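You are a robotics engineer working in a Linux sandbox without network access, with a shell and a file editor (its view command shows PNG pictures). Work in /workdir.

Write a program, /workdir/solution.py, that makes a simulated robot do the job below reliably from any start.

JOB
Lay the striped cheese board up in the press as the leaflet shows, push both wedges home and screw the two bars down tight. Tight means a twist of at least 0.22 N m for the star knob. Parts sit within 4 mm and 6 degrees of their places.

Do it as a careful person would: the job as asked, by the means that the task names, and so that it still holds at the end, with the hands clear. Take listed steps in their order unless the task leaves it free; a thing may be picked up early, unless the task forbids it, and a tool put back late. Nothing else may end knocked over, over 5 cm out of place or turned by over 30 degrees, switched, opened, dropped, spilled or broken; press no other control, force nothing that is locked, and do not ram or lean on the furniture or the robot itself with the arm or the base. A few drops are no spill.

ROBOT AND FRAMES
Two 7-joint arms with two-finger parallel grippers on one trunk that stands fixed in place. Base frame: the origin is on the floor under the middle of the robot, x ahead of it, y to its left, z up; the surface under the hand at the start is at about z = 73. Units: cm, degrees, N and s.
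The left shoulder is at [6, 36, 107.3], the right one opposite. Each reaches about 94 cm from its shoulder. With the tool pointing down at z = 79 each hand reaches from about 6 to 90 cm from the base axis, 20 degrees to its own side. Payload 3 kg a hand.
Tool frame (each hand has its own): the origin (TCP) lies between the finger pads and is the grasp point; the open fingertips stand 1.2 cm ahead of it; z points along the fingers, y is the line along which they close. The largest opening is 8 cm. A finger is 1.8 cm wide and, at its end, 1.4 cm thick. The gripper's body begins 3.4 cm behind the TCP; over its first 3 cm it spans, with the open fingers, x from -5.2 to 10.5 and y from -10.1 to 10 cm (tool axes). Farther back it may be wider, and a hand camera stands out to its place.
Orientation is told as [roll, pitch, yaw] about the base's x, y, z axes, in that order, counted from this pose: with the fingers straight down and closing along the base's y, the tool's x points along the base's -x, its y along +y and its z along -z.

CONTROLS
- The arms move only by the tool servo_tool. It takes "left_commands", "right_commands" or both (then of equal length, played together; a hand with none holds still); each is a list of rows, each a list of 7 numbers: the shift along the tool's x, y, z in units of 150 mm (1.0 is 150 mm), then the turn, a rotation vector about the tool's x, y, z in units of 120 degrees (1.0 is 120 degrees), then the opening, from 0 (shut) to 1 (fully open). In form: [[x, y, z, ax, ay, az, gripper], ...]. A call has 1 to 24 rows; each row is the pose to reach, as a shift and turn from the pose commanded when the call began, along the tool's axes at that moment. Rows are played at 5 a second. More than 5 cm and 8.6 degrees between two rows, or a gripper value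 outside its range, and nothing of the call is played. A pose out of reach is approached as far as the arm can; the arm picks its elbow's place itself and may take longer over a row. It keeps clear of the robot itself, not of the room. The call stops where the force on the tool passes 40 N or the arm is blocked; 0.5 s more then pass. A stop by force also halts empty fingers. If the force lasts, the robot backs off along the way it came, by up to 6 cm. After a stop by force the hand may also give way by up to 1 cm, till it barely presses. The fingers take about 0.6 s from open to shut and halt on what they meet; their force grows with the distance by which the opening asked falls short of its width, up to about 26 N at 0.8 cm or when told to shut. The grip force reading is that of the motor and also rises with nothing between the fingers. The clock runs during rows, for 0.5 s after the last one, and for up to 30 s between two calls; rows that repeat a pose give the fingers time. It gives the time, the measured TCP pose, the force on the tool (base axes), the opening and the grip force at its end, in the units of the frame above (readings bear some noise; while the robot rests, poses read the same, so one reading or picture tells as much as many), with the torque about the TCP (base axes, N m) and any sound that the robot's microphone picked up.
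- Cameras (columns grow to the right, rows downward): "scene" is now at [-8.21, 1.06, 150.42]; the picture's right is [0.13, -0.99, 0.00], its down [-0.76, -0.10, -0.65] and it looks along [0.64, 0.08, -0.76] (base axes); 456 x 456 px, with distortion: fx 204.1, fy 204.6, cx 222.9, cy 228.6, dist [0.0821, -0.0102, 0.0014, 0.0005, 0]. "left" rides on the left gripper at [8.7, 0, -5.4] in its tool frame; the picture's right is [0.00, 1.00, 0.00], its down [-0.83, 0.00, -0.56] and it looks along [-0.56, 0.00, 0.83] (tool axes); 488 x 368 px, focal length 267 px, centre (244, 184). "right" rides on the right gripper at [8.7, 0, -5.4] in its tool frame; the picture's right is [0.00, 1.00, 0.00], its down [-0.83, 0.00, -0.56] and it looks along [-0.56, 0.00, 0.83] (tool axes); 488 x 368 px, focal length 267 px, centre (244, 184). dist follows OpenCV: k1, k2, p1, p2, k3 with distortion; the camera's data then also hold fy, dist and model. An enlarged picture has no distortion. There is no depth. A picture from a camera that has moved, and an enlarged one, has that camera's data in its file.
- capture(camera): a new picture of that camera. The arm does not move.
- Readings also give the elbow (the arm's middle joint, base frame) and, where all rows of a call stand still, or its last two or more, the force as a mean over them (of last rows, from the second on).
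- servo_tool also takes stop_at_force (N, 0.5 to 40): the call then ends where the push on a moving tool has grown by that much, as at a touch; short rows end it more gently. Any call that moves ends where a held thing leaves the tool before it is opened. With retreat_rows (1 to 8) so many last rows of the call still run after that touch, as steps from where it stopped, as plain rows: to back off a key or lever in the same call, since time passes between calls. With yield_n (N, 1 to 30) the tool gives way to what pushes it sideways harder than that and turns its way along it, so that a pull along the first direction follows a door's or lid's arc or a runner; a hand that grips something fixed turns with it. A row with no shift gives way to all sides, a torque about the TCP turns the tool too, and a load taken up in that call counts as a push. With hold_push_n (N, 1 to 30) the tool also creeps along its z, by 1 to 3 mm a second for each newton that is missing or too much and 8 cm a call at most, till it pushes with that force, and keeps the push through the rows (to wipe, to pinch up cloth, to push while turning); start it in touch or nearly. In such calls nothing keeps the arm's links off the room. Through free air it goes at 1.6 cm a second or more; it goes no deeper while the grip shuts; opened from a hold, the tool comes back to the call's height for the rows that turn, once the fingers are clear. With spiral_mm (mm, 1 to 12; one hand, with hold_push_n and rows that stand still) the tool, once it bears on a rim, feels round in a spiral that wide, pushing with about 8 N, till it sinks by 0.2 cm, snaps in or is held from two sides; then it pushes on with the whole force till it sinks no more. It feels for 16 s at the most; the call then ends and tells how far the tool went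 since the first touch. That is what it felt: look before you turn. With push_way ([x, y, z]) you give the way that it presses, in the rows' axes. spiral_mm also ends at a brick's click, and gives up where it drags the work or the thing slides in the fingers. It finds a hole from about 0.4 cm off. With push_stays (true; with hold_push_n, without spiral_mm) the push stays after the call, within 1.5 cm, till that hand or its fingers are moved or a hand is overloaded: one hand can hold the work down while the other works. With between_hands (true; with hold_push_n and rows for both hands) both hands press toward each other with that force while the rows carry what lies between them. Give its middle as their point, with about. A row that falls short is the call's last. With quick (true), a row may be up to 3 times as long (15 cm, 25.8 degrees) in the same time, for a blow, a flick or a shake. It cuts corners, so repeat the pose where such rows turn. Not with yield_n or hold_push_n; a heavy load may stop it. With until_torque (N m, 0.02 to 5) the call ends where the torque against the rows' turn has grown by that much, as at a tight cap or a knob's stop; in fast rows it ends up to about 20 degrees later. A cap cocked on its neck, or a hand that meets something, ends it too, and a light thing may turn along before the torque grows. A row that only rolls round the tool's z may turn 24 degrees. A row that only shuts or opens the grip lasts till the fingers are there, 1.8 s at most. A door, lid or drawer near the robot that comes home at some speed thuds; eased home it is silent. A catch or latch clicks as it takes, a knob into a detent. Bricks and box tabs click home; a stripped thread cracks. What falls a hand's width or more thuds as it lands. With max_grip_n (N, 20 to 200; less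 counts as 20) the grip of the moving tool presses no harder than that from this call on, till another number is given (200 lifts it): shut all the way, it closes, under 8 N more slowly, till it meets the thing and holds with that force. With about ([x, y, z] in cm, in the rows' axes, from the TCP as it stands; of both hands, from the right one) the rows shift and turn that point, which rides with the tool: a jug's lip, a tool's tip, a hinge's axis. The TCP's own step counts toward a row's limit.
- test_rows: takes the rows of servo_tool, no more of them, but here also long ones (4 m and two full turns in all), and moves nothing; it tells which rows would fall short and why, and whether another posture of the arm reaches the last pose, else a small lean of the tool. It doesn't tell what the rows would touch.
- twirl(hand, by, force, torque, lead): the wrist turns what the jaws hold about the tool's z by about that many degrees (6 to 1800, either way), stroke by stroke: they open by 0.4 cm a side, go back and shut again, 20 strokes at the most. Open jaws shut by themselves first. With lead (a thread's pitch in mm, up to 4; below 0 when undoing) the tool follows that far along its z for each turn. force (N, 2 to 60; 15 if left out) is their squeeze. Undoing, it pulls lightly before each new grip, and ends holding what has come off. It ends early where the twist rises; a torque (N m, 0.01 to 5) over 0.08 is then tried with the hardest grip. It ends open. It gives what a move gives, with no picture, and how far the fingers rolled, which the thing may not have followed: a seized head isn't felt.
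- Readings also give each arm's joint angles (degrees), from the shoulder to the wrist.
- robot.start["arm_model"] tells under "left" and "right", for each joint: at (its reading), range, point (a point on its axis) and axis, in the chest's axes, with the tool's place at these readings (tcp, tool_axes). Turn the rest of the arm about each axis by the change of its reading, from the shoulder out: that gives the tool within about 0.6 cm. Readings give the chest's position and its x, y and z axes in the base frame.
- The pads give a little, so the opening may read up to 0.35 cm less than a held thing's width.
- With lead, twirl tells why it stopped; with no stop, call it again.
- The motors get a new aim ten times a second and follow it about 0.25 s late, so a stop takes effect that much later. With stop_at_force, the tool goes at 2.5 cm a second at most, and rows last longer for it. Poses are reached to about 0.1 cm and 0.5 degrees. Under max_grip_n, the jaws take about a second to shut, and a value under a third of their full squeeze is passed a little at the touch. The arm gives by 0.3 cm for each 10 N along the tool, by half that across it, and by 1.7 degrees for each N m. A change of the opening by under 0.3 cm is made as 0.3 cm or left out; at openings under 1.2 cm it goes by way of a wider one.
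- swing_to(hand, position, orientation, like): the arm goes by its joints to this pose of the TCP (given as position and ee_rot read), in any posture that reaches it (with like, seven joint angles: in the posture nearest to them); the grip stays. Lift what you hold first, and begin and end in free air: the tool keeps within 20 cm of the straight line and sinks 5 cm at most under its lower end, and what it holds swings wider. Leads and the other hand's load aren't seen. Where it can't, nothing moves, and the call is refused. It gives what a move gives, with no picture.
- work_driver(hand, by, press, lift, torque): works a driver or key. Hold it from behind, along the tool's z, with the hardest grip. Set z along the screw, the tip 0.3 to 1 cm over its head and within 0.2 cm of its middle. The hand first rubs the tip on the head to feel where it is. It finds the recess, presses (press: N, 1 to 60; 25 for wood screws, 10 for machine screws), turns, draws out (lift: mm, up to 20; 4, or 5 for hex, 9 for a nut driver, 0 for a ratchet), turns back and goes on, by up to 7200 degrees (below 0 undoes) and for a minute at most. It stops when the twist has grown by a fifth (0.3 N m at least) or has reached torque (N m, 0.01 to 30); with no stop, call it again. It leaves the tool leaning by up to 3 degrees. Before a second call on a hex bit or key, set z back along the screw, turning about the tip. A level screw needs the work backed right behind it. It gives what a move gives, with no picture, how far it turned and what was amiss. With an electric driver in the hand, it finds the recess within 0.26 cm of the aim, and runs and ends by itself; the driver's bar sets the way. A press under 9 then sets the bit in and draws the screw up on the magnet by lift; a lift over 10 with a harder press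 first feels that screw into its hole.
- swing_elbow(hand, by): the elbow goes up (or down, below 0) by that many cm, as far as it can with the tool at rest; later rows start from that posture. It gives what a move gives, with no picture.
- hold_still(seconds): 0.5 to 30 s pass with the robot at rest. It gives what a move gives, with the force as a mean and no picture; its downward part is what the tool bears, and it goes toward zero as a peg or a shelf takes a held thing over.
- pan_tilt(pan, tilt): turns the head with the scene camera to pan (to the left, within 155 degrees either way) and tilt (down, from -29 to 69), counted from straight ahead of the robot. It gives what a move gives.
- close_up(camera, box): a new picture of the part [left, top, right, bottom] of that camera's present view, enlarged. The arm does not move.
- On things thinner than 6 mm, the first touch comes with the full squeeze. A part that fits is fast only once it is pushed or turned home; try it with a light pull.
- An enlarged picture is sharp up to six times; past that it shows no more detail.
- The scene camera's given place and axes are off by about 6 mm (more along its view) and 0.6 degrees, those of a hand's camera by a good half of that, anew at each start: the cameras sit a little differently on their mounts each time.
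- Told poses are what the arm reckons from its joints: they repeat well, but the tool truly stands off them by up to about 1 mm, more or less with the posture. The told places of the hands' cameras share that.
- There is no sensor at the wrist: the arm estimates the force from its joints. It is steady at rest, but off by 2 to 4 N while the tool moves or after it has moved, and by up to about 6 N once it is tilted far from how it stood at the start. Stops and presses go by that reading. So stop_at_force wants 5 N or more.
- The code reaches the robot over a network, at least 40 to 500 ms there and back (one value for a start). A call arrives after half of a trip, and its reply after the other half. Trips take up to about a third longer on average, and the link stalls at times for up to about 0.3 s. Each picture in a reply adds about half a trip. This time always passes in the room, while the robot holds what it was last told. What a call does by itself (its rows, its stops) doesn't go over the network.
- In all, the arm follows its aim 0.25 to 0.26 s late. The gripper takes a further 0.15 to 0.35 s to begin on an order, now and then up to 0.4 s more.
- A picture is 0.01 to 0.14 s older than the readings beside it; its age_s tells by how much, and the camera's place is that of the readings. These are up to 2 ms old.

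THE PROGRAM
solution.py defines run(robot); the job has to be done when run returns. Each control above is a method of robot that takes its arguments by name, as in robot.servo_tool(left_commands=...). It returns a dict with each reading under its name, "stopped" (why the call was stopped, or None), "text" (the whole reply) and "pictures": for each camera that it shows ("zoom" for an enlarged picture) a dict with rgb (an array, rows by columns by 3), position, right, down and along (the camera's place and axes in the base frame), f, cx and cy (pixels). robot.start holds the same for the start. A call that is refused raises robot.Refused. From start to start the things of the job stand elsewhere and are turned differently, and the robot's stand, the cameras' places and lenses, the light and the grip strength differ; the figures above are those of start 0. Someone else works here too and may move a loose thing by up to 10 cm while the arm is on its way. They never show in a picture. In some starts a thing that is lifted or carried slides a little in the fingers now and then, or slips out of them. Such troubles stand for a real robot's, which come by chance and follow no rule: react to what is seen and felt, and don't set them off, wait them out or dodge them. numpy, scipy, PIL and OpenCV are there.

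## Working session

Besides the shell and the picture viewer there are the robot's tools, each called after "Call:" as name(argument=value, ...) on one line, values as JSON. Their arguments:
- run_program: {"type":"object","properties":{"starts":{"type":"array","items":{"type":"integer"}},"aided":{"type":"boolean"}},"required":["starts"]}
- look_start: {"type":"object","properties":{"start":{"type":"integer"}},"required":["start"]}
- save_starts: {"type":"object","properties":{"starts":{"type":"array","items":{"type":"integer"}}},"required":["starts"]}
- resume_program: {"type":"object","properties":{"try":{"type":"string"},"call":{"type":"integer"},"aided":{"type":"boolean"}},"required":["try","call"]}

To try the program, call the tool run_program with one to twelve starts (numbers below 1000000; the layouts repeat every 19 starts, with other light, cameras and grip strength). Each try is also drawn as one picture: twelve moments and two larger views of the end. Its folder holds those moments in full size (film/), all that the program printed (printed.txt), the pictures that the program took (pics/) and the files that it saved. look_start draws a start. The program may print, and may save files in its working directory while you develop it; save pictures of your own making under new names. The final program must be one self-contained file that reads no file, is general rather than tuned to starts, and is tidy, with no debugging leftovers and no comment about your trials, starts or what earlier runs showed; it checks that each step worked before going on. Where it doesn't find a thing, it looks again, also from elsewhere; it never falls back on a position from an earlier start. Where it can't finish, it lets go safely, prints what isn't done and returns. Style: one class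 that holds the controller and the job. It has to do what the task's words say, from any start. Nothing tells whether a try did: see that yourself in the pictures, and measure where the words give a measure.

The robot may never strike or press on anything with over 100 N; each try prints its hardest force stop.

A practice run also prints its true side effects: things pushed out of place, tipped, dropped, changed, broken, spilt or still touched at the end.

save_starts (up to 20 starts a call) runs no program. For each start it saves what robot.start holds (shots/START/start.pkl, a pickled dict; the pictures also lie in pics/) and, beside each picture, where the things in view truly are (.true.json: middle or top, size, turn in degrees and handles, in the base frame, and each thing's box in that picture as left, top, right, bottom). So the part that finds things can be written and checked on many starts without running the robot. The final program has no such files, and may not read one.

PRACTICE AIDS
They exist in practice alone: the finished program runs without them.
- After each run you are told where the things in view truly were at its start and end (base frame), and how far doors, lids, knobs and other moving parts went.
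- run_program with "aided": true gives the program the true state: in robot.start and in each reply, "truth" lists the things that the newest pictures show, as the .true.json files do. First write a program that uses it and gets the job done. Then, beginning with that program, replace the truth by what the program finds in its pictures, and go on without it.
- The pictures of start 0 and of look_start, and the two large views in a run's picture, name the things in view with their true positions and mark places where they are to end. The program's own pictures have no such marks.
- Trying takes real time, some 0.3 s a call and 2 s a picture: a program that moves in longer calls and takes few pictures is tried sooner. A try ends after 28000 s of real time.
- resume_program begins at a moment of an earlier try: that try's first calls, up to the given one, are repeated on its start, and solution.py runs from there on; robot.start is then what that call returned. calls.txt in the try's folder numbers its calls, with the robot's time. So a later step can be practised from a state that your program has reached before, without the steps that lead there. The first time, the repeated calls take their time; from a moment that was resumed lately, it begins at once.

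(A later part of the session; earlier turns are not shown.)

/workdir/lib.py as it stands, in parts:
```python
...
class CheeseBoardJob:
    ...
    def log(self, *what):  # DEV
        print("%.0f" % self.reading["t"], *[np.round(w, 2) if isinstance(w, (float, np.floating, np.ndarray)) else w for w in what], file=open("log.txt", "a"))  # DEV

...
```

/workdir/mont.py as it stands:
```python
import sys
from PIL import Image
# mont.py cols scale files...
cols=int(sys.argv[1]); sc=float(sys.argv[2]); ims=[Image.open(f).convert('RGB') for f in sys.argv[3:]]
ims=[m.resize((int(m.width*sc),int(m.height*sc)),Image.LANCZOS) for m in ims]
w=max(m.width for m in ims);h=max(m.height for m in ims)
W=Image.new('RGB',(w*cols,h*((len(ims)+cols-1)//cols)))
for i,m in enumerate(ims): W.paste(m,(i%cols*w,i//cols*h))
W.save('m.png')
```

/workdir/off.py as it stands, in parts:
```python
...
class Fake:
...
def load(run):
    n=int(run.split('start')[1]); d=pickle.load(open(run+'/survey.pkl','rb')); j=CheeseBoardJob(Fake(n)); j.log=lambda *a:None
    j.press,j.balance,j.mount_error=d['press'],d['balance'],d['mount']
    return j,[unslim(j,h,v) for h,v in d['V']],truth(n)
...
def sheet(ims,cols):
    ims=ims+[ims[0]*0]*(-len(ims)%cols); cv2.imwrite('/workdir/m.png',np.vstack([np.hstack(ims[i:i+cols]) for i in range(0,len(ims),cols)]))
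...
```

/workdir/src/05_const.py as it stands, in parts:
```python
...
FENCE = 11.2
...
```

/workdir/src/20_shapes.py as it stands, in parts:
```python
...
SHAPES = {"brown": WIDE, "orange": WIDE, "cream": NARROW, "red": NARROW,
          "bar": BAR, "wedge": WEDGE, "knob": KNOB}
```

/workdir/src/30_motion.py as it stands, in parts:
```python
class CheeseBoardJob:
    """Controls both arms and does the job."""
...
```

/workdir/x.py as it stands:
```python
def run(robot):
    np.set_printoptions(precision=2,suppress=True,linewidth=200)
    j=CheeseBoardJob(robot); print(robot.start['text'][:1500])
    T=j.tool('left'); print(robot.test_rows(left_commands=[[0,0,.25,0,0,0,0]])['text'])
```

Call:
resume_program(try="018_start3", call=475)

```text
start 3: the program ran to its end; ended at 827 s after 3 calls; force stops 0; side effects: press strip1 is still touched; picture: runs/019_start3/film.png
truly, at the start (base frame, cm): brown hardwood strip middle [68.5, 18.8, 75.3], turned -91.0 degrees; cream hardwood strip middle [44.2, -16.6, 74.1], turned -4.0 degrees; red hardwood strip middle [69.1, 28.0, 75.3], turned -90.0 degrees; cream hardwood strip middle [68.5, 23.4, 75.3], turned -91.0 degrees; orange hardwood strip middle [68.8, -16.4, 75.3], turned -89.0 degrees; brown hardwood strip middle [69.1, -30.2, 75.3], turned -90.0 degrees; orange hardwood strip middle [68.5, 37.2, 75.3], turned -91.0 degrees; cream hardwood strip middle [68.8, -21.0, 75.3], turned -89.0 degrees; red hardwood strip middle [69.1, -34.8, 75.3], turned -90.0 degrees; cream hardwood strip middle [68.5, 41.8, 75.3], turned -91.0 degrees; brown hardwood strip middle [68.8, 32.6, 75.3], turned -89.0 degrees; oak wedge middle [81.1, -25.3, 76.5], turned 112.0 degrees; oak wedge middle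 [84.0, -38.4, 76.5], turned -79.0 degrees; clamping bar middle [53.0, 31.2, 75.4], turned -90.0 degrees; clamping bar middle [53.0, -28.8, 75.4], turned -90.0 degrees; star knob middle [93.7, 40.3, 75.3], turned -53.0 degrees
truly, at the end (base frame, cm): brown hardwood strip middle [66.4, -4.9, 85.7], turned -90.0 degrees; cream hardwood strip middle [66.3, -4.1, 78.0], turned -90.0 degrees; red hardwood strip middle [66.3, 8.1, 78.0], turned -90.0 degrees; cream hardwood strip middle [66.3, 9.5, 78.0], turned -90.0 degrees; orange hardwood strip middle [66.3, 0.5, 78.0], turned -90.0 degrees; brown hardwood strip middle [66.3, 2.7, 78.0], turned -90.0 degrees; orange hardwood strip middle [66.2, 4.9, 78.0], turned -90.0 degrees; cream hardwood strip middle [66.2, 6.7, 78.0], turned -90.0 degrees; red hardwood strip middle [66.3, -2.7, 78.0], turned -90.0 degrees; cream hardwood strip middle [66.3, -1.3, 78.0], turned -90.0 degrees; brown hardwood strip middle [66.3, 11.3, 78.0], turned -90.0 degrees; oak wedge middle [81.1, -25.3, 76.5], turned 112.0 degrees; oak wedge middle [84.0, -38.4, 76.5], turned -79.0 degrees; clamping bar middle [53.0, 31.2, 75.4], turned -90.0 degrees; clamping bar middle [53.0, -28.8, 75.4], turned -90.0 degrees; star knob middle [69.1, -42.4, 75.3], turned -112.0 degrees
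t: 825.5
left_position: [61.93, -4.84, 87.24]
left_ee_rot: [0.1, 0.4, 0.0]
left_force: [0.6, 0.5, -0.9]
left_ft_torque: [-0.01, -0.01, 0.22]
left_gripper_width: 2.13
left_grip_force: 38.8
left_joint angles: [163.8, -85.3, -93.4, 86.9, -84.8, 87.0, 70.5]
left_elbow: [38.6, 36.89, 109.4]
left hand out of reach, approached as far as the arm can: row 10 (row 10: joint 1 at its end (1 is at the shoulder); short by 1.2 cm and 0.0 degrees)
right_position: [40.26, -50.04, 104.26]
right_ee_rot: [-0.1, 0.4, 0.1]
right_force: [0.6, 1.6, 0.5]
right_ft_torque: [-0.21, 0.15, 0.03]
right_gripper_width: 8.01
right_grip_force: 0.0
right_joint angles: [40.5, -54.1, -55.8, 148.9, -44.1, 74.9, 14.0]
right_elbow: [-7.02, -56.09, 129.6]
left joints allow a turn about the tool's z of: [270.0, -40.0]
chest position: [0.02, 0.01, 107.29]
chest axes: [[1.0, 0.0001, -0.0001], [-0.0001, 1.0, 0.0], [0.0001, 0.0, 1.0]]
head pan, tilt: [3.1, 53.4]
every row is in reach
```

```bash
cd /workdir && cat > lg.sh <<'E'
#!/bin/bash
# lg.sh run_glob checkpoint lines
grep -v "found" runs/$1/log.txt | awk "/CHECKPOINT $2 /{p=1} p" | head -$3 | sed 's/  */ /g; s/\[ /[/g; s/ \]/]/g; s/np.float64//; s/and): the force on the tool changed by as muc/F/' | cut -c1-${4:-160}
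E
chmod +x lg.sh; echo S4; ./lg.sh 018_start4 11 40; echo S5;  ./lg.sh 018_start5 12 40; echo S7; ./lg.sh 018_start7 11 40
```

```text
S4
760 CHECKPOINT 11 call 511
760 STEP wedge [3.3 -9.8 2.3]
772 inspected wedge [81.86 -48.43 76.58] [-0.55 -0.83 -0.] [-0. -0. 1.] 0.72 ERR [-0.04 -0.03 0.08] yaw -123.0 tilt 0
777 last look right [0.01 0.05 -0.] 0.56 cost 10.11 rot [0.0, 0.0, -33.9] grip [0. 0. 1.62]
783 closed 3.08 3.1 [-0.02 -0.02 -0.]
784 load 3.08 [0.65 0.65 0.45 0.51] [-0. -0.04 0.02] [0. -0.08 -0.03] ERR [0.01 -0.03 0.06] yaw -124.0 tilt 1
784 put aside [62. -28. 76.47] [-0. 0. 1.] ((-0.048439562317922125), array([0. , 0.08, -0.]))
800 inspected wedge [62.07 -28.14 76.55] [0. -1. 0.] [-0. 0. 1.] 0.55 ERR [-0.03 -0.04 0.05] yaw -90.0 tilt 0
805 last look right [0.08 0.01 -0.] 0.67 cost 0.16 rot [0.1, -0.2, 90.1] grip [0. 0. 1.62]
812 closed 3.6 3.6 [-0.04 0. 0.03]
813 load 3.6 [0.63 0.63 0.44 0.45] [-0.24 -0.02 0.15] [0. -0.31 -0.01] ERR [0.04 0.11 -0.08] yaw -90.0 tilt 0
816 load 3.6 [0.68 0.57 0.68 0.58] [0.06 -0. -0.] [0. 0.05 -0.] ERR [0.05 0.1 -0.1] yaw -90.0 tilt 0
816 aim right [-0.05 0.1 -0.] -0.06 0.7
821 down -0.06 [0.03 0.04] [-0.6 -1.2 1.8] F
832 wedge 20 [0.06 0.1 0.01] [-7.9 -4.3 20.7]
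835 wedge 30 [0.06 0.1 0.] [-11.1 -6.3 30.9]
843 press right [66.17 -3.79 76.91] 0.24 0.59
843 confirm wedge [0.12 -0.06 -0.03] [0.45 0.42 0.29] 0.65 ERR [-0.08 0.02 0.01] yaw -89.0 tilt 0
843 CHECKPOINT 12 call 560
843 STEP wedge [-3.3 -9.8 2.3]
851 inspected wedge [92.52 -29.83 76.58] [0.83 0.55 0.01] [-0.01 0. 1.] 0.8 ERR [-0.08 -0.03 0.08] yaw 34.0 tilt 0
857 last look right [0.06 -0.07 -0.] 0.45 cost 22.48 rot [0.2, -44.2, 48.4] grip [1.65 0. 1.7]
864 closed 3.54 4.28 [-0.04 0.04 -0.04]
865 load 3.54 [0.22 0.32 0.4 0.25] [0.89 0. -0.31] [-0.01 18.01 0.05] ERR [-0.54 -0.7 -0.28] yaw 49.0 tilt 0
865 put aside [64. -32. 76.65] [0.05 -0.18 0.98] ((-74.71468096447472), array([-49.22, -13.41, 0.]))
S5
991 CHECKPOINT 12 call 597
991 STEP wedge [-3.3 -9.8 2.3]
999 inspected wedge [93.78 -26.03 76.56] [0.6 0.8 0.] [-0.01 -0. 1.] 0.85 ERR [-0.02 -0.03 0.06] yaw 54.0 tilt 0
1004 last look right [-0.06 -0.03 -0.] 0.49 cost 20.05 rot [0.4, -43.8, 38.2] grip [1.65 0. 1.7]
1012 closed 3.55 4.28 [-0.03 0.07 -0.04]
1013 load 3.55 [0.28 0.26 0.31 0.28] [0.98 0.01 -0.47] [0.01 23.25 -0.03] ERR [-0.66 -0.38 -0.33] yaw 37.0 tilt 2
S7
945 CHECKPOINT 11 call 550
945 STEP wedge [3.3 -9.8 2.3]
955 inspected wedge [85.53 -29.82 76.58] [0.13 -0.99 -0.] [-0. -0. 1.] 0.82 ERR [0.03 -0.02 0.08] yaw -83.0 tilt 0
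960 last look right [0.05 0.04 -0.] 0.76 cost 2.94 rot [0.0, 0.0, 97.3] grip [0. 0. 1.62]
968 closed 3.6 3.6 [-0.06 0.01 -0.03]
970 load 3.6 [0.67 0.47 0.51 0.47] [-0.06 -0.02 0.01] [0. -0.11 -0.] ERR [0.02 0.11 0.01] yaw -83.0 tilt 0
972 TROUBLE stopped in row 7 (right hand): the held thing left the tool; the commanded pose is now the measured one
972 searching wedge right 0
1050 inspected wedge [89.07 -29.4 76.06] [0.27 -0.96 0.11] [0.19 0.16 0.97] 0.5 ERR [-0.03 -0. 0.06] yaw -69.0 tilt 90
1054 last look right [-0.05 0.05 -0.] 0.2 cost 13.68 rot [-0.1, -21.7, 14.0] grip [0.93 0. 1.33]
1054 TROUBLE the wedge is not where it was
1060 inspected wedge [89.11 -29.4 76.03] [0.27 -0.96 0.1] [0.19 0.16 0.97] 0.49 ERR [0.01 0. 0.03] yaw -69.0 tilt 90
1066 last look right [-0.04 -0.03 -0.] 0.39 cost 15.29 rot [0.0, -29.4, 29.8] grip [1.13 0. 1.17]
1074 closed 2.82 3.93 [0.02 -0.01 0.02]
1075 load 2.82 [0.24 0.31 0.18 0.09] [-0.09 -0. 0.5] [-0. 11.03 0.] ERR [0.03 0.18 -0.34] yaw -58.0 tilt 90
1075 put aside [40. 20. 75.56] [0.18 0.05 0.98] ((15.144073730724443), array([11.5, -42.5, 0.]))
1104 inspected wedge [39.95 20.01 74.96] [0.03 -1. 0.07] [0.2 0.08 0.98] 0 ERR [-0.05 0.01 0.16] yaw -73.0 tilt 90
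1104 searching wedge left 0
1200 inspected wedge [83.99 -3.21 77.95] [0.38 -0.02 -0.92] [-0.93 0. -0.38] 0.37 ERR [-9.21 23.49 1.45] yaw -66.0 tilt 0
1200 searching wedge right 0
1296 inspected wedge [84.55 17.14 78.83] [-0.39 -0.9 0.21] [0.87 -0.28 0.41] 0.46 ERR [-8.65 43.84 2.33] yaw -66.0 tilt 0
1304 last look left [-0.02 -0.01 -0.] 0.17 cost 28.92 rot [-13.4, -20.1, -2.4] grip [0. 0.03 2.27]
1304 TROUBLE the wedge is not where it was
1310 inspected wedge [84.6 17.15 78.78] [-0.38 -0.91 0.18] [0.86 -0.27 0.43] 0.47 ERR [-8.6 43.85 2.28] yaw -66.0 tilt 0
1317 last look left [-0.03 -0.03 -0.] 0.15 cost 30.18 rot [-12.5, -21.6, -1.9] grip [0. 0.03 2.27]
1317 TROUBLE the wedge is not where it was
1323 inspected wedge [84.56 17.16 78.84] [-0.37 -0.91 0.18] [0.86 -0.27 0.43] 0.48 ERR [-8.64 43.86 2.34] yaw -66.0 tilt 0
1330 last look left [-0.01 -0.02 -0.] 0.18 cost 34.03 rot [-12.5, -21.7, -1.6] grip [0. 0.03 2.27]
1338 TROUBLE the fingers find no room round the wedge
1343 inspected wedge [84.61 17.17 78.82] [-0.38 -0.91 0.19] [0.86 -0.27 0.43] 0.47 ERR [-8.59 43.87 2.32] yaw -66.0 tilt 0
1343 drag wedge [-0.71 0.71 0.] -0.68 ((-200.0), array([-8.09, -34.05, 0.]))
```

```bash
cd /workdir && ./lg.sh 018_start16 13 120 150 | grep -v "inspected\|closed\|STEP"
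```

```text
1052 CHECKPOINT 13 call 615
1068 last look left [0.05 0. 0.] 0.73 cost 0.15 rot [-0.4, -0.2, -83.4] grip [-6.2 0. 0.72]
1077 load 2.57 [0.73 0.54 0.68 0.43] [0.05 0.01 0.] [0. 0.04 0.09] ERR [-0.02 0.14 0.01] yaw -84.0 tilt 0
1081 load 2.57 [0.68 0.51 0.51 0.68] [-0.03 -0. 0.] [0. -0.03 -0.04] ERR [-0.02 0.1 -0.09] yaw -90.0 tilt 0
1081 aim left [0.1 0.03 -0.] 0.14 0.68
1089 down -0.08 [-0.03 -0.03] [2.4 -0.8 -0.5] F
1089 load 2.57 [0.68 0.51 0.68 0.51] [-0. 0.01 -0.] [0. 0.04 0.02] ERR [0.03 0.04 -0.04] yaw -90.0 tilt 0
1100 press left [66.19 6.34 76.94] 0.14 0.58
1100 confirm bar [-0.02 -0.1 -0.12] [-0.43 0.07 -0.04] 0.71 ERR [0.01 0.26 0.04] yaw -90.0 tilt 0
1100 CHECKPOINT 14 call 642
1116 last look right [0.02 0. 0.] 0.66 cost 0.49 rot [-3.6, -3.1, 74.1] grip [-6.2 0. 0.72]
1126 load 2.57 [0.46 0.46 0.36 0.25] [-0. 0. -0.01] [-0. 0.09 0.05] ERR [-0.04 -0.05 -0.14] yaw -106.0 tilt 5
1129 load 2.57 [0.54 0.48 0.54 0.21] [-0.01 0. -0.01] [-0. -0.23 0.06] ERR [0.02 0.01 -0.08] yaw -90.0 tilt 1
1129 aim right [0.12 -0.06 -0.] 0.06 0.61
1137 down -0.02 [0.05 0.01] [-0.7 -1.8 0.] hand): the force on the tool changed by as mu
1137 load 2.57 [0.56 0.56 0.44 0.25] [0.02 -0.01 -0.01] [-0. 0.09 -0.03] ERR [-0.03 -0.03 0.07] yaw -90.0 tilt 1
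1148 press right [66.1 6.21 76.94] -0.06 0.61
1148 confirm bar [0.25 0.01 0.01] [-0.54 -0.04 -0.2] 0.66 ERR [-0.32 -0.08 0.04] yaw -90.0 tilt 0
1148 CHECKPOINT 15 call 669
1164 last look right [-0.05 0.03 -0.] 0.52 cost 0.13 rot [0.3, -0.1, -32.9] grip [0. -0. 0.75]
1174 load 3.51 [0.54 0.43 0.53 -0.03] [-0.05 0. -0.03] [0. -0.56 -0.] ERR [-22.69 -83.27 3.64] yaw -90.0 tilt 0
1178 load 3.51 [0.6 0.6 0.19 0.25] [0.01 0. 0.01] [-0. -0.27 0.] ERR [-9.84 -52.26 10.3] yaw -90.0 tilt 0
1178 aim right [0.1 0.09 0.] 0.28 0.54
1184 down 0.03 [0. -0.06] [1.7 1.1 -2.1] F
1249 twirl 1050.0 [0.05 0.06 1.] None
1312 twirl 900.0 [-0.05 -0.04 0.72] None
1338 twirl 135.0 [0.03 -0.07 0.63] the twist at the wrist rose to the torque asked for
1347 press right [66.18 6.24 76.94] -1.08 0.52
1347 confirm knob [0.14 0.23 -0.04] [-0.04 -2.74 -1.82] 0.57 ERR [-10.13 -52.38 7.39] yaw -90.0 tilt 0
1347 CHECKPOINT 16 call 697
1368 last look left [-0. 0.05 -0.] 0.54 cost 1.63 rot [0.1, -0.5, -60.2] grip [0. -0. 0.75]
1378 load 3.51 [0.51 0.48 0.29 0.26] [-0.06 -0.01 -0.04] [-0. -0.19 0.] ERR [-0.07 -0.01 -0.09] yaw -90.0 tilt 0
1382 load 3.51 [0.59 0.52 0.37 0.58] [0.08 0. 0.04] [-0. -0.7 0.] ERR [-0.1 0.06 -0.02] yaw -91.0 tilt 0
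1382 aim left [-0.09 -0.01 -0.] -1.09 0.58
1387 down 0.07 [-0.08 0.09] [1.4 1. -0.6] nd): the force on the tool changed by as much
1440 twirl 490.0 [-0.03 0.06 1.18] the twist at the wrist rose to the torque asked for
1454 press left [66.06 6.3 76.94] 0.43 0.5
1454 confirm knob [0.23 -0.18 0.42] [1.82 -2.63 -34.84] 0.66 ERR [-0.32 0.24 -0.41] yaw 56.0 tilt 0
1467 last look left [-0.03 0.02 -0.] 0.55 cost 10.0 rot [-0.2, -0.2, -34.2] grip [0. 0. 0.75]
1491 twirl 69.0 [0.24 -0.16 1.1] the twist at the wrist rose to the torque asked for
1500 press left [66.05 6.31 76.94] 0.32 0.52
1500 confirm knob [0.23 -0.18 0.38] [0.06 -3.08 9.52] 0.62 ERR [-0.3 0.23 -0.41] yaw -20.0 tilt 0
1514 last look left [-0.04 0.03 -0.] 0.54 cost 10.04 rot [0.1, 0.0, -50.3] grip [0. -0. 0.75]
1539 twirl 135.0 [0.24 -0.25 1.09] the twist at the wrist rose to the torque asked for
1550 press left [66.04 6.3 76.94] 0.4 0.54
1550 confirm knob [0.24 -0.17 0.32] [0.08 -3. -11.7] 0.65 ERR [-0.33 0.23 -0.31] yaw -161.0 tilt 0
1563 last look left [-0.03 0.01 0.] 0.57 cost 10.06 rot [0.1, -0.2, -10.9] grip [0. 0. 0.75]
1586 twirl 29.0 [0.3 -0.22 1.06] the twist at the wrist rose to the torque asked for
1595 press left [66.09 6.31 76.94] 0.37 0.53
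1595 confirm knob [0.24 -0.13 0.28] [1.57 -2.45 -43.85] 0.66 ERR [-0.27 0.23 -0.31] yaw 166.0 tilt 0
1609 last look left [-0.02 0.01 0.] 0.55 cost 10.02 rot [-0.1, 0.0, -44.7] grip [0. 0. 0.75]
1630 twirl 2.0 [0.19 -0.14 1.1] the twist at the wrist rose to the torque asked for
1639 press left [66.11 6.29 76.94] 0.15 0.58
1639 confirm knob [0.15 -0.1 0.31] [0.07 -3.08 9.76] 0.65 ERR [-0.2 0.18 -0.31] yaw 160.0 tilt 0
1653 last look left [-0.05 0.05 -0.] 0.56 cost 10.04 rot [0.0, -0.3, -50.0] grip [0. -0. 0.75]
1673 twirl 1.0 [0.1 -0.11 1.09] the twist at the wrist rose to the torque asked for
1682 press left [66.13 6.3 76.94] 0.1 0.54
1682 confirm knob [0.05 -0.15 0.34] [0.09 -3.21 3.09] 0.67 ERR [-0.18 0.19 -0.31] yaw 154.0 tilt 0
1693 last look left [-0.01 0.03 0.] 0.51 cost 0.05 rot [0.1, 0.2, -56.1] grip [0. -0. 0.75]
1713 twirl 1.0 [0.15 -0.16 1.13] the twist at the wrist rose to the torque asked for
1722 press left [66.12 6.28 76.94] 0.06 0.55
1722 confirm knob [0.04 -0.14 0.34] [0.58 -3.02 -0.75] 0.65 ERR [-0.18 0.16 -0.31] yaw 149.0 tilt 0
1733 last look left [-0.02 0.03 0.] 0.5 cost 0.06 rot [0.2, 0.1, -60.4] grip [0. -0. 0.75]
1753 twirl 2.0 [0.11 -0.09 1.] the twist at the wrist rose to the torque asked for
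1763 press left [66.12 6.28 76.94] 0.05 0.55
1763 confirm knob [-0.03 -0.13 0.38] [0.19 -2.9 -10.05] 0.67 ERR [-0.17 0.16 -0.31] yaw 141.0 tilt 0
1773 last look left [-0.06 0.01 -0.] 0.53 cost 0.06 rot [-0.1, -0.1, -9.3] grip [0. 0. 0.75]
1794 twirl 8.0 [0.04 -0.06 0.95] the twist at the wrist rose to the torque asked for
1803 press left [66.12 6.3 76.94] 0.1 0.56
1803 confirm knob [0.01 -0.12 0.33] [1.18 -2.76 -25.72] 0.65 ERR [-0.18 0.18 -0.31] yaw 125.0 tilt 0
1816 last look left [-0.04 0.01 -0.] 0.52 cost 10.02 rot [0.2, -0.2, -25.3] grip [0. 0. 0.75]
1836 twirl 2.0 [0.07 -0.09 1.09] the twist at the wrist rose to the torque asked for
1845 press left [66.11 6.3 76.94] 0.14 0.57
1845 confirm knob [-0. -0.14 0.36] [1.29 -2.87 -29.27] 0.64 ERR [-0.2 0.19 -0.31] yaw 121.0 tilt 0
1858 last look left [-0.03 0. 0.] 0.51 cost 10.01 rot [0.2, -0.2, -28.4] grip [0. 0. 0.75]
1878 twirl 1.0 [0.08 -0.12 0.96] the twist at the wrist rose to the torque asked for
1887 press left [66.09 6.28 76.94] 0.11 0.56
1887 confirm knob [0.11 -0.06 0.25] [1.38 -2.79 -30.61] 0.66 ERR [-0.21 0.17 -0.31] yaw 120.0 tilt 0
1887 CHECKPOINT 17 call 904
1903 last look left [0. -0.01 0.] 0.03 cost 11.23 rot [-0.1, -24.1, 0.1] grip [0.31 0. 0.69]
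1903 TROUBLE the knob is not where it was
1909 searching knob left 0
1986 last look left [-0.06 -0.01 -0.] 0.5 cost 0.36 rot [-0.1, 0.0, 7.7] grip [0. -0. 0.75]
```

```bash
cd /workdir && ./lg.sh 018_start16 17 130 140 | grep -v "inspected\|closed\|STEP\|load\|last look" | head -48; grep limit runs/018_start16/log.txt | cut -c1-150
```

```text
1887 CHECKPOINT 17 call 904
1903 TROUBLE the knob is not where it was
1909 searching knob left 0
2001 aim left [0.03 0.1 -0.] 0.27 0.57
2006 down 0.12 [0.09 0.02] [3.5 1.3 -0.8] nd): the force on the tool changed by as much
2074 twirl 1080.0 [0.05 -0.04 1.1] None
2139 twirl 920.0 [-0.02 0.05 0.85] None
2164 twirl 87.0 [-0.14 -0.08 0.82] the twist at the wrist rose to the torque asked for
2176 press left [65.95 6.21 76.94] -0.88 0.56
2176 confirm knob [0.33 0.11 0.19] [-5.83 -25.43 -16.08] 0.6 ERR [-16.96 -24.33 -0.31] yaw 119.0 tilt 0
2191 TROUBLE the knob is not where it was
2220 TROUBLE stopped in row 6 (left hand): the held thing left the tool; the commanded pose is now the measured one
2220 searching knob right 0
2274 searching knob left 0
2345 searching knob right 5
2421 searching knob left 5
2512 searching knob left 0
2566 searching knob right 0
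2638 searching knob left 5
2735 searching knob left 0
2788 searching knob right 0
2860 searching knob left 5
2930 searching knob right 5
3038 put aside [50. -20. 75.31] [-0. 0. 1.] ((-75.87659927353033), array([-34.04, -8.56, 0.]))
3084 aim right [0.01 -0. -0.] -0.68 0.25
3095 press left [65.72 5.52 76.94] 1.01 0.51
3109 down 0.65 [0.07 0.07] [0.2 -0.7 -0.6] F
3112 aim right [0.06 -0.02 0.] 0.95 0.46
3117 down 0.63 [-0.03 -0.04] [0.1 -0.5 -1.4] F
3120 aim right [0.11 -0.01 0.] 0.9 0.68
3125 down 0.64 [0.03 -0.] [-0.3 -1.9 -1.5] F
3128 aim right [0.02 0.02 0.] 0.89 0.66
3133 down 0.66 [-0.03 -0.01] [0.1 -0.7 -1.3] F
3136 aim right [0. -0.01 0.] 0.87 0.68
3141 down 0.63 [-0. 0.05] [0.4 -0.7 -2.2] F
3144 aim right [0.03 0. 0.] 0.85 0.67
3149 down 0.63 [0.07 0.09] [-1.4 -0.7 -2.6] F
3152 aim right [-0. 0.01 0.] 0.85 0.68
3157 down 0.63 [-0.04 -0.05] [0.9 0.1 -0.6] F
3160 aim right [0.02 -0.01 0.] 0.83 0.66
3165 down 0.66 [-0.02 -0.03] [0. -1.5 -0.3] F
3168 aim right [0. 0. 0.] 0.83 0.68
3173 down 0.61 [-0. -0.04] [0.4 -0.8 -2.3] F
3176 aim right [-0.03 0.01 0.] 0.84 0.66
3176 put aside [62. -24. 75.45] [-0. 0. 1.] ((60.85324985974793), array([-0.8 , 0.44, 0.]))
3210 aim right [-0. 0. 0.] 0.85 0.67
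 call 1637 {} stopped in row 2 (right hand): the force on the tool passed its limit at 45 N (the readings are from after the stop); the comm
3215 down 1.22 [0.13 0.1] [-2.2 -2.3 4.1] and): the force on the tool passed its limit 
   call 1637 {} stopped in row 2 (right hand): the force on the tool passed its limit at 45 N (the readings are from after the stop); the commanded po
3215 down 1.22 [0.13 0.1 ] [-2.2 -2.3  4.1] and): the force on the tool passed its limit 
   call 1641 {} stopped in row 2 (right hand): the force on the tool passed its limit at 40 N (the readings are from after the stop); the commanded po
   call 1644 {} stopped in row 3 (right hand): the force on the tool passed its limit at 46 N (the readings are from after the stop); the commanded po
3222 down 1.55 [0.25 0.14] [-0.6 -0.6 -0.3] and): the force on the tool passed its limit 
```

View /workdir/runs/018_start16/film.png

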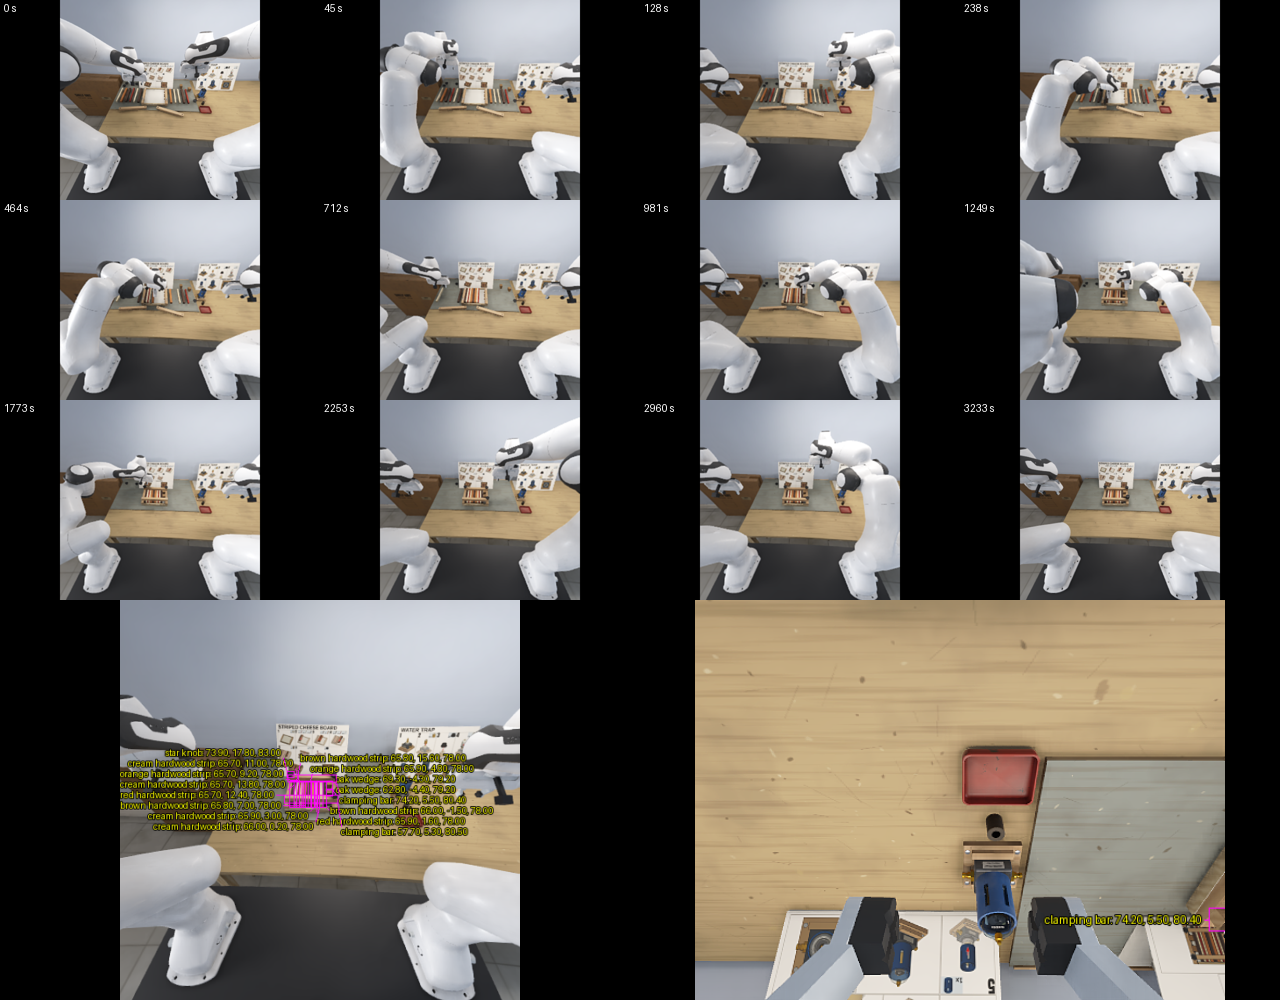

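```bash
cd /workdir
cat > pk.sh <<'E'
#!/bin/bash
# pk.sh run t0 t1 : pictures taken between those times
for n in $(awk -v a=$2 -v b=$3 '$2>=a && $2<=b && ($4=="capture"||$4=="close_up"){print $1}' runs/$1/calls.txt); do ls runs/$1/pics/$(printf %03d $n)_*.png; done
E
chmod +x pk.sh; F="$(./pk.sh 018_start7 1040 1055) $(./pk.sh 018_start7 1074 1104.5) $(./pk.sh 018_start8 965 970.5)"; echo $F; python3 mont.py 4 .9 $F
```

```text
runs/018_start7/pics/610_right.png runs/018_start7/pics/636_right.png runs/018_start7/pics/638_right.pngls: cannot access 'runs/018_start7/pics/612_*.png': No such file or directory
ls: cannot access 'runs/018_start7/pics/614_*.png': No such file or directory
ls: cannot access 'runs/018_start7/pics/627_*.png': No such file or directory
ls: cannot access 'runs/018_start8/pics/641_*.png': No such file or directory
ls: cannot access 'runs/018_start8/pics/643_*.png': No such file or directory
```

View /workdir/m.png

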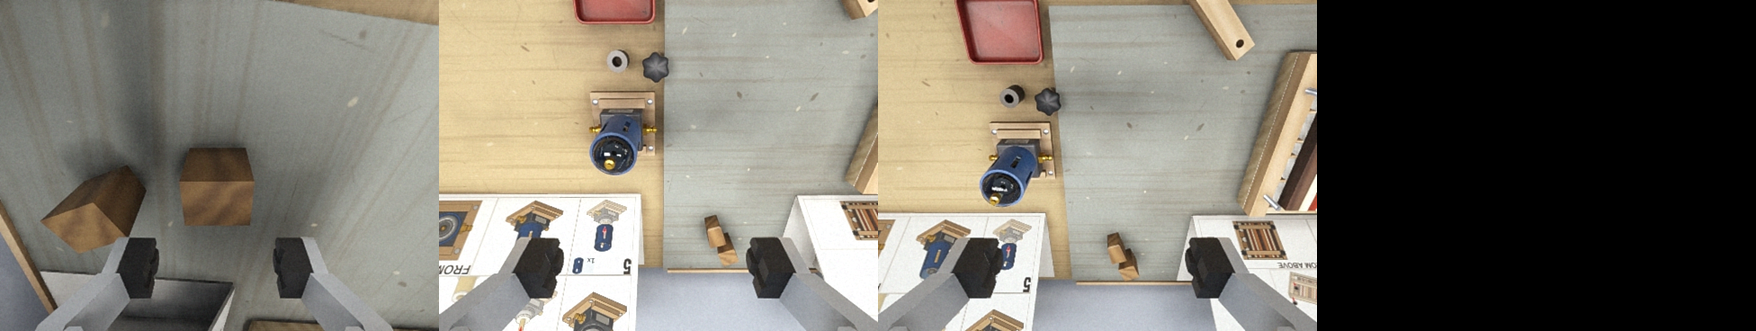

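```bash
cd /workdir && cat >> off.py <<'E'
def picfiles(run):
    return sorted((f for f in glob.glob(run+'/pics/*.png') if not os.path.basename(f).startswith('000')),key=lambda f:int(os.path.basename(f).split('_')[0]))
def timed(run,t0,t1):
    ts=[float(l.split()[1]) for l in open(run+'/calls.txt') if l.split()[-1] in('capture','close_up')]; fs=picfiles(run); assert len(ts)==len(fs),(len(ts),len(fs))
    return [f for t,f in zip(ts,fs) if t0<=t<=t1]
def state(run,k):
    n=int(run.split('start')[1]); j=CheeseBoardJob(Fake(n)); j.log=lambda *a:None
    d,lo,se=pickle.load(open(run+'/state%d.pkl'%k,'rb')); vars(j).update(d); j.ground_tree=cKDTree(j.ground[:,:2])
    j.loose,j.seated=([Record(kind=k,shape=SHAPES[k],at=at,score=s,misses=0) for k,at,s in P] for P in (lo,se)); return j
E
cat > pk.py <<'E'
from off import *
a=sys.argv[1:]; fs=[f for i in range(0,len(a),3) for f in timed('runs/'+a[i],float(a[i+1]),float(a[i+2]))]; print([os.path.basename(f) for f in fs])
sheet([cv2.resize(cv2.imread(f),(440,332),interpolation=cv2.INTER_AREA) for f in fs],min(4,len(fs)))
E
python3 pk.py 018_start7 1043 1054.5 018_start7 1074.5 1104.5 018_start8 965 970.5
```

```text
['665_zoom.png', '667_zoom.png', '683_right.png', '692_zoom.png', '694_zoom.png', '693_zoom.png', '695_zoom.png']
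```

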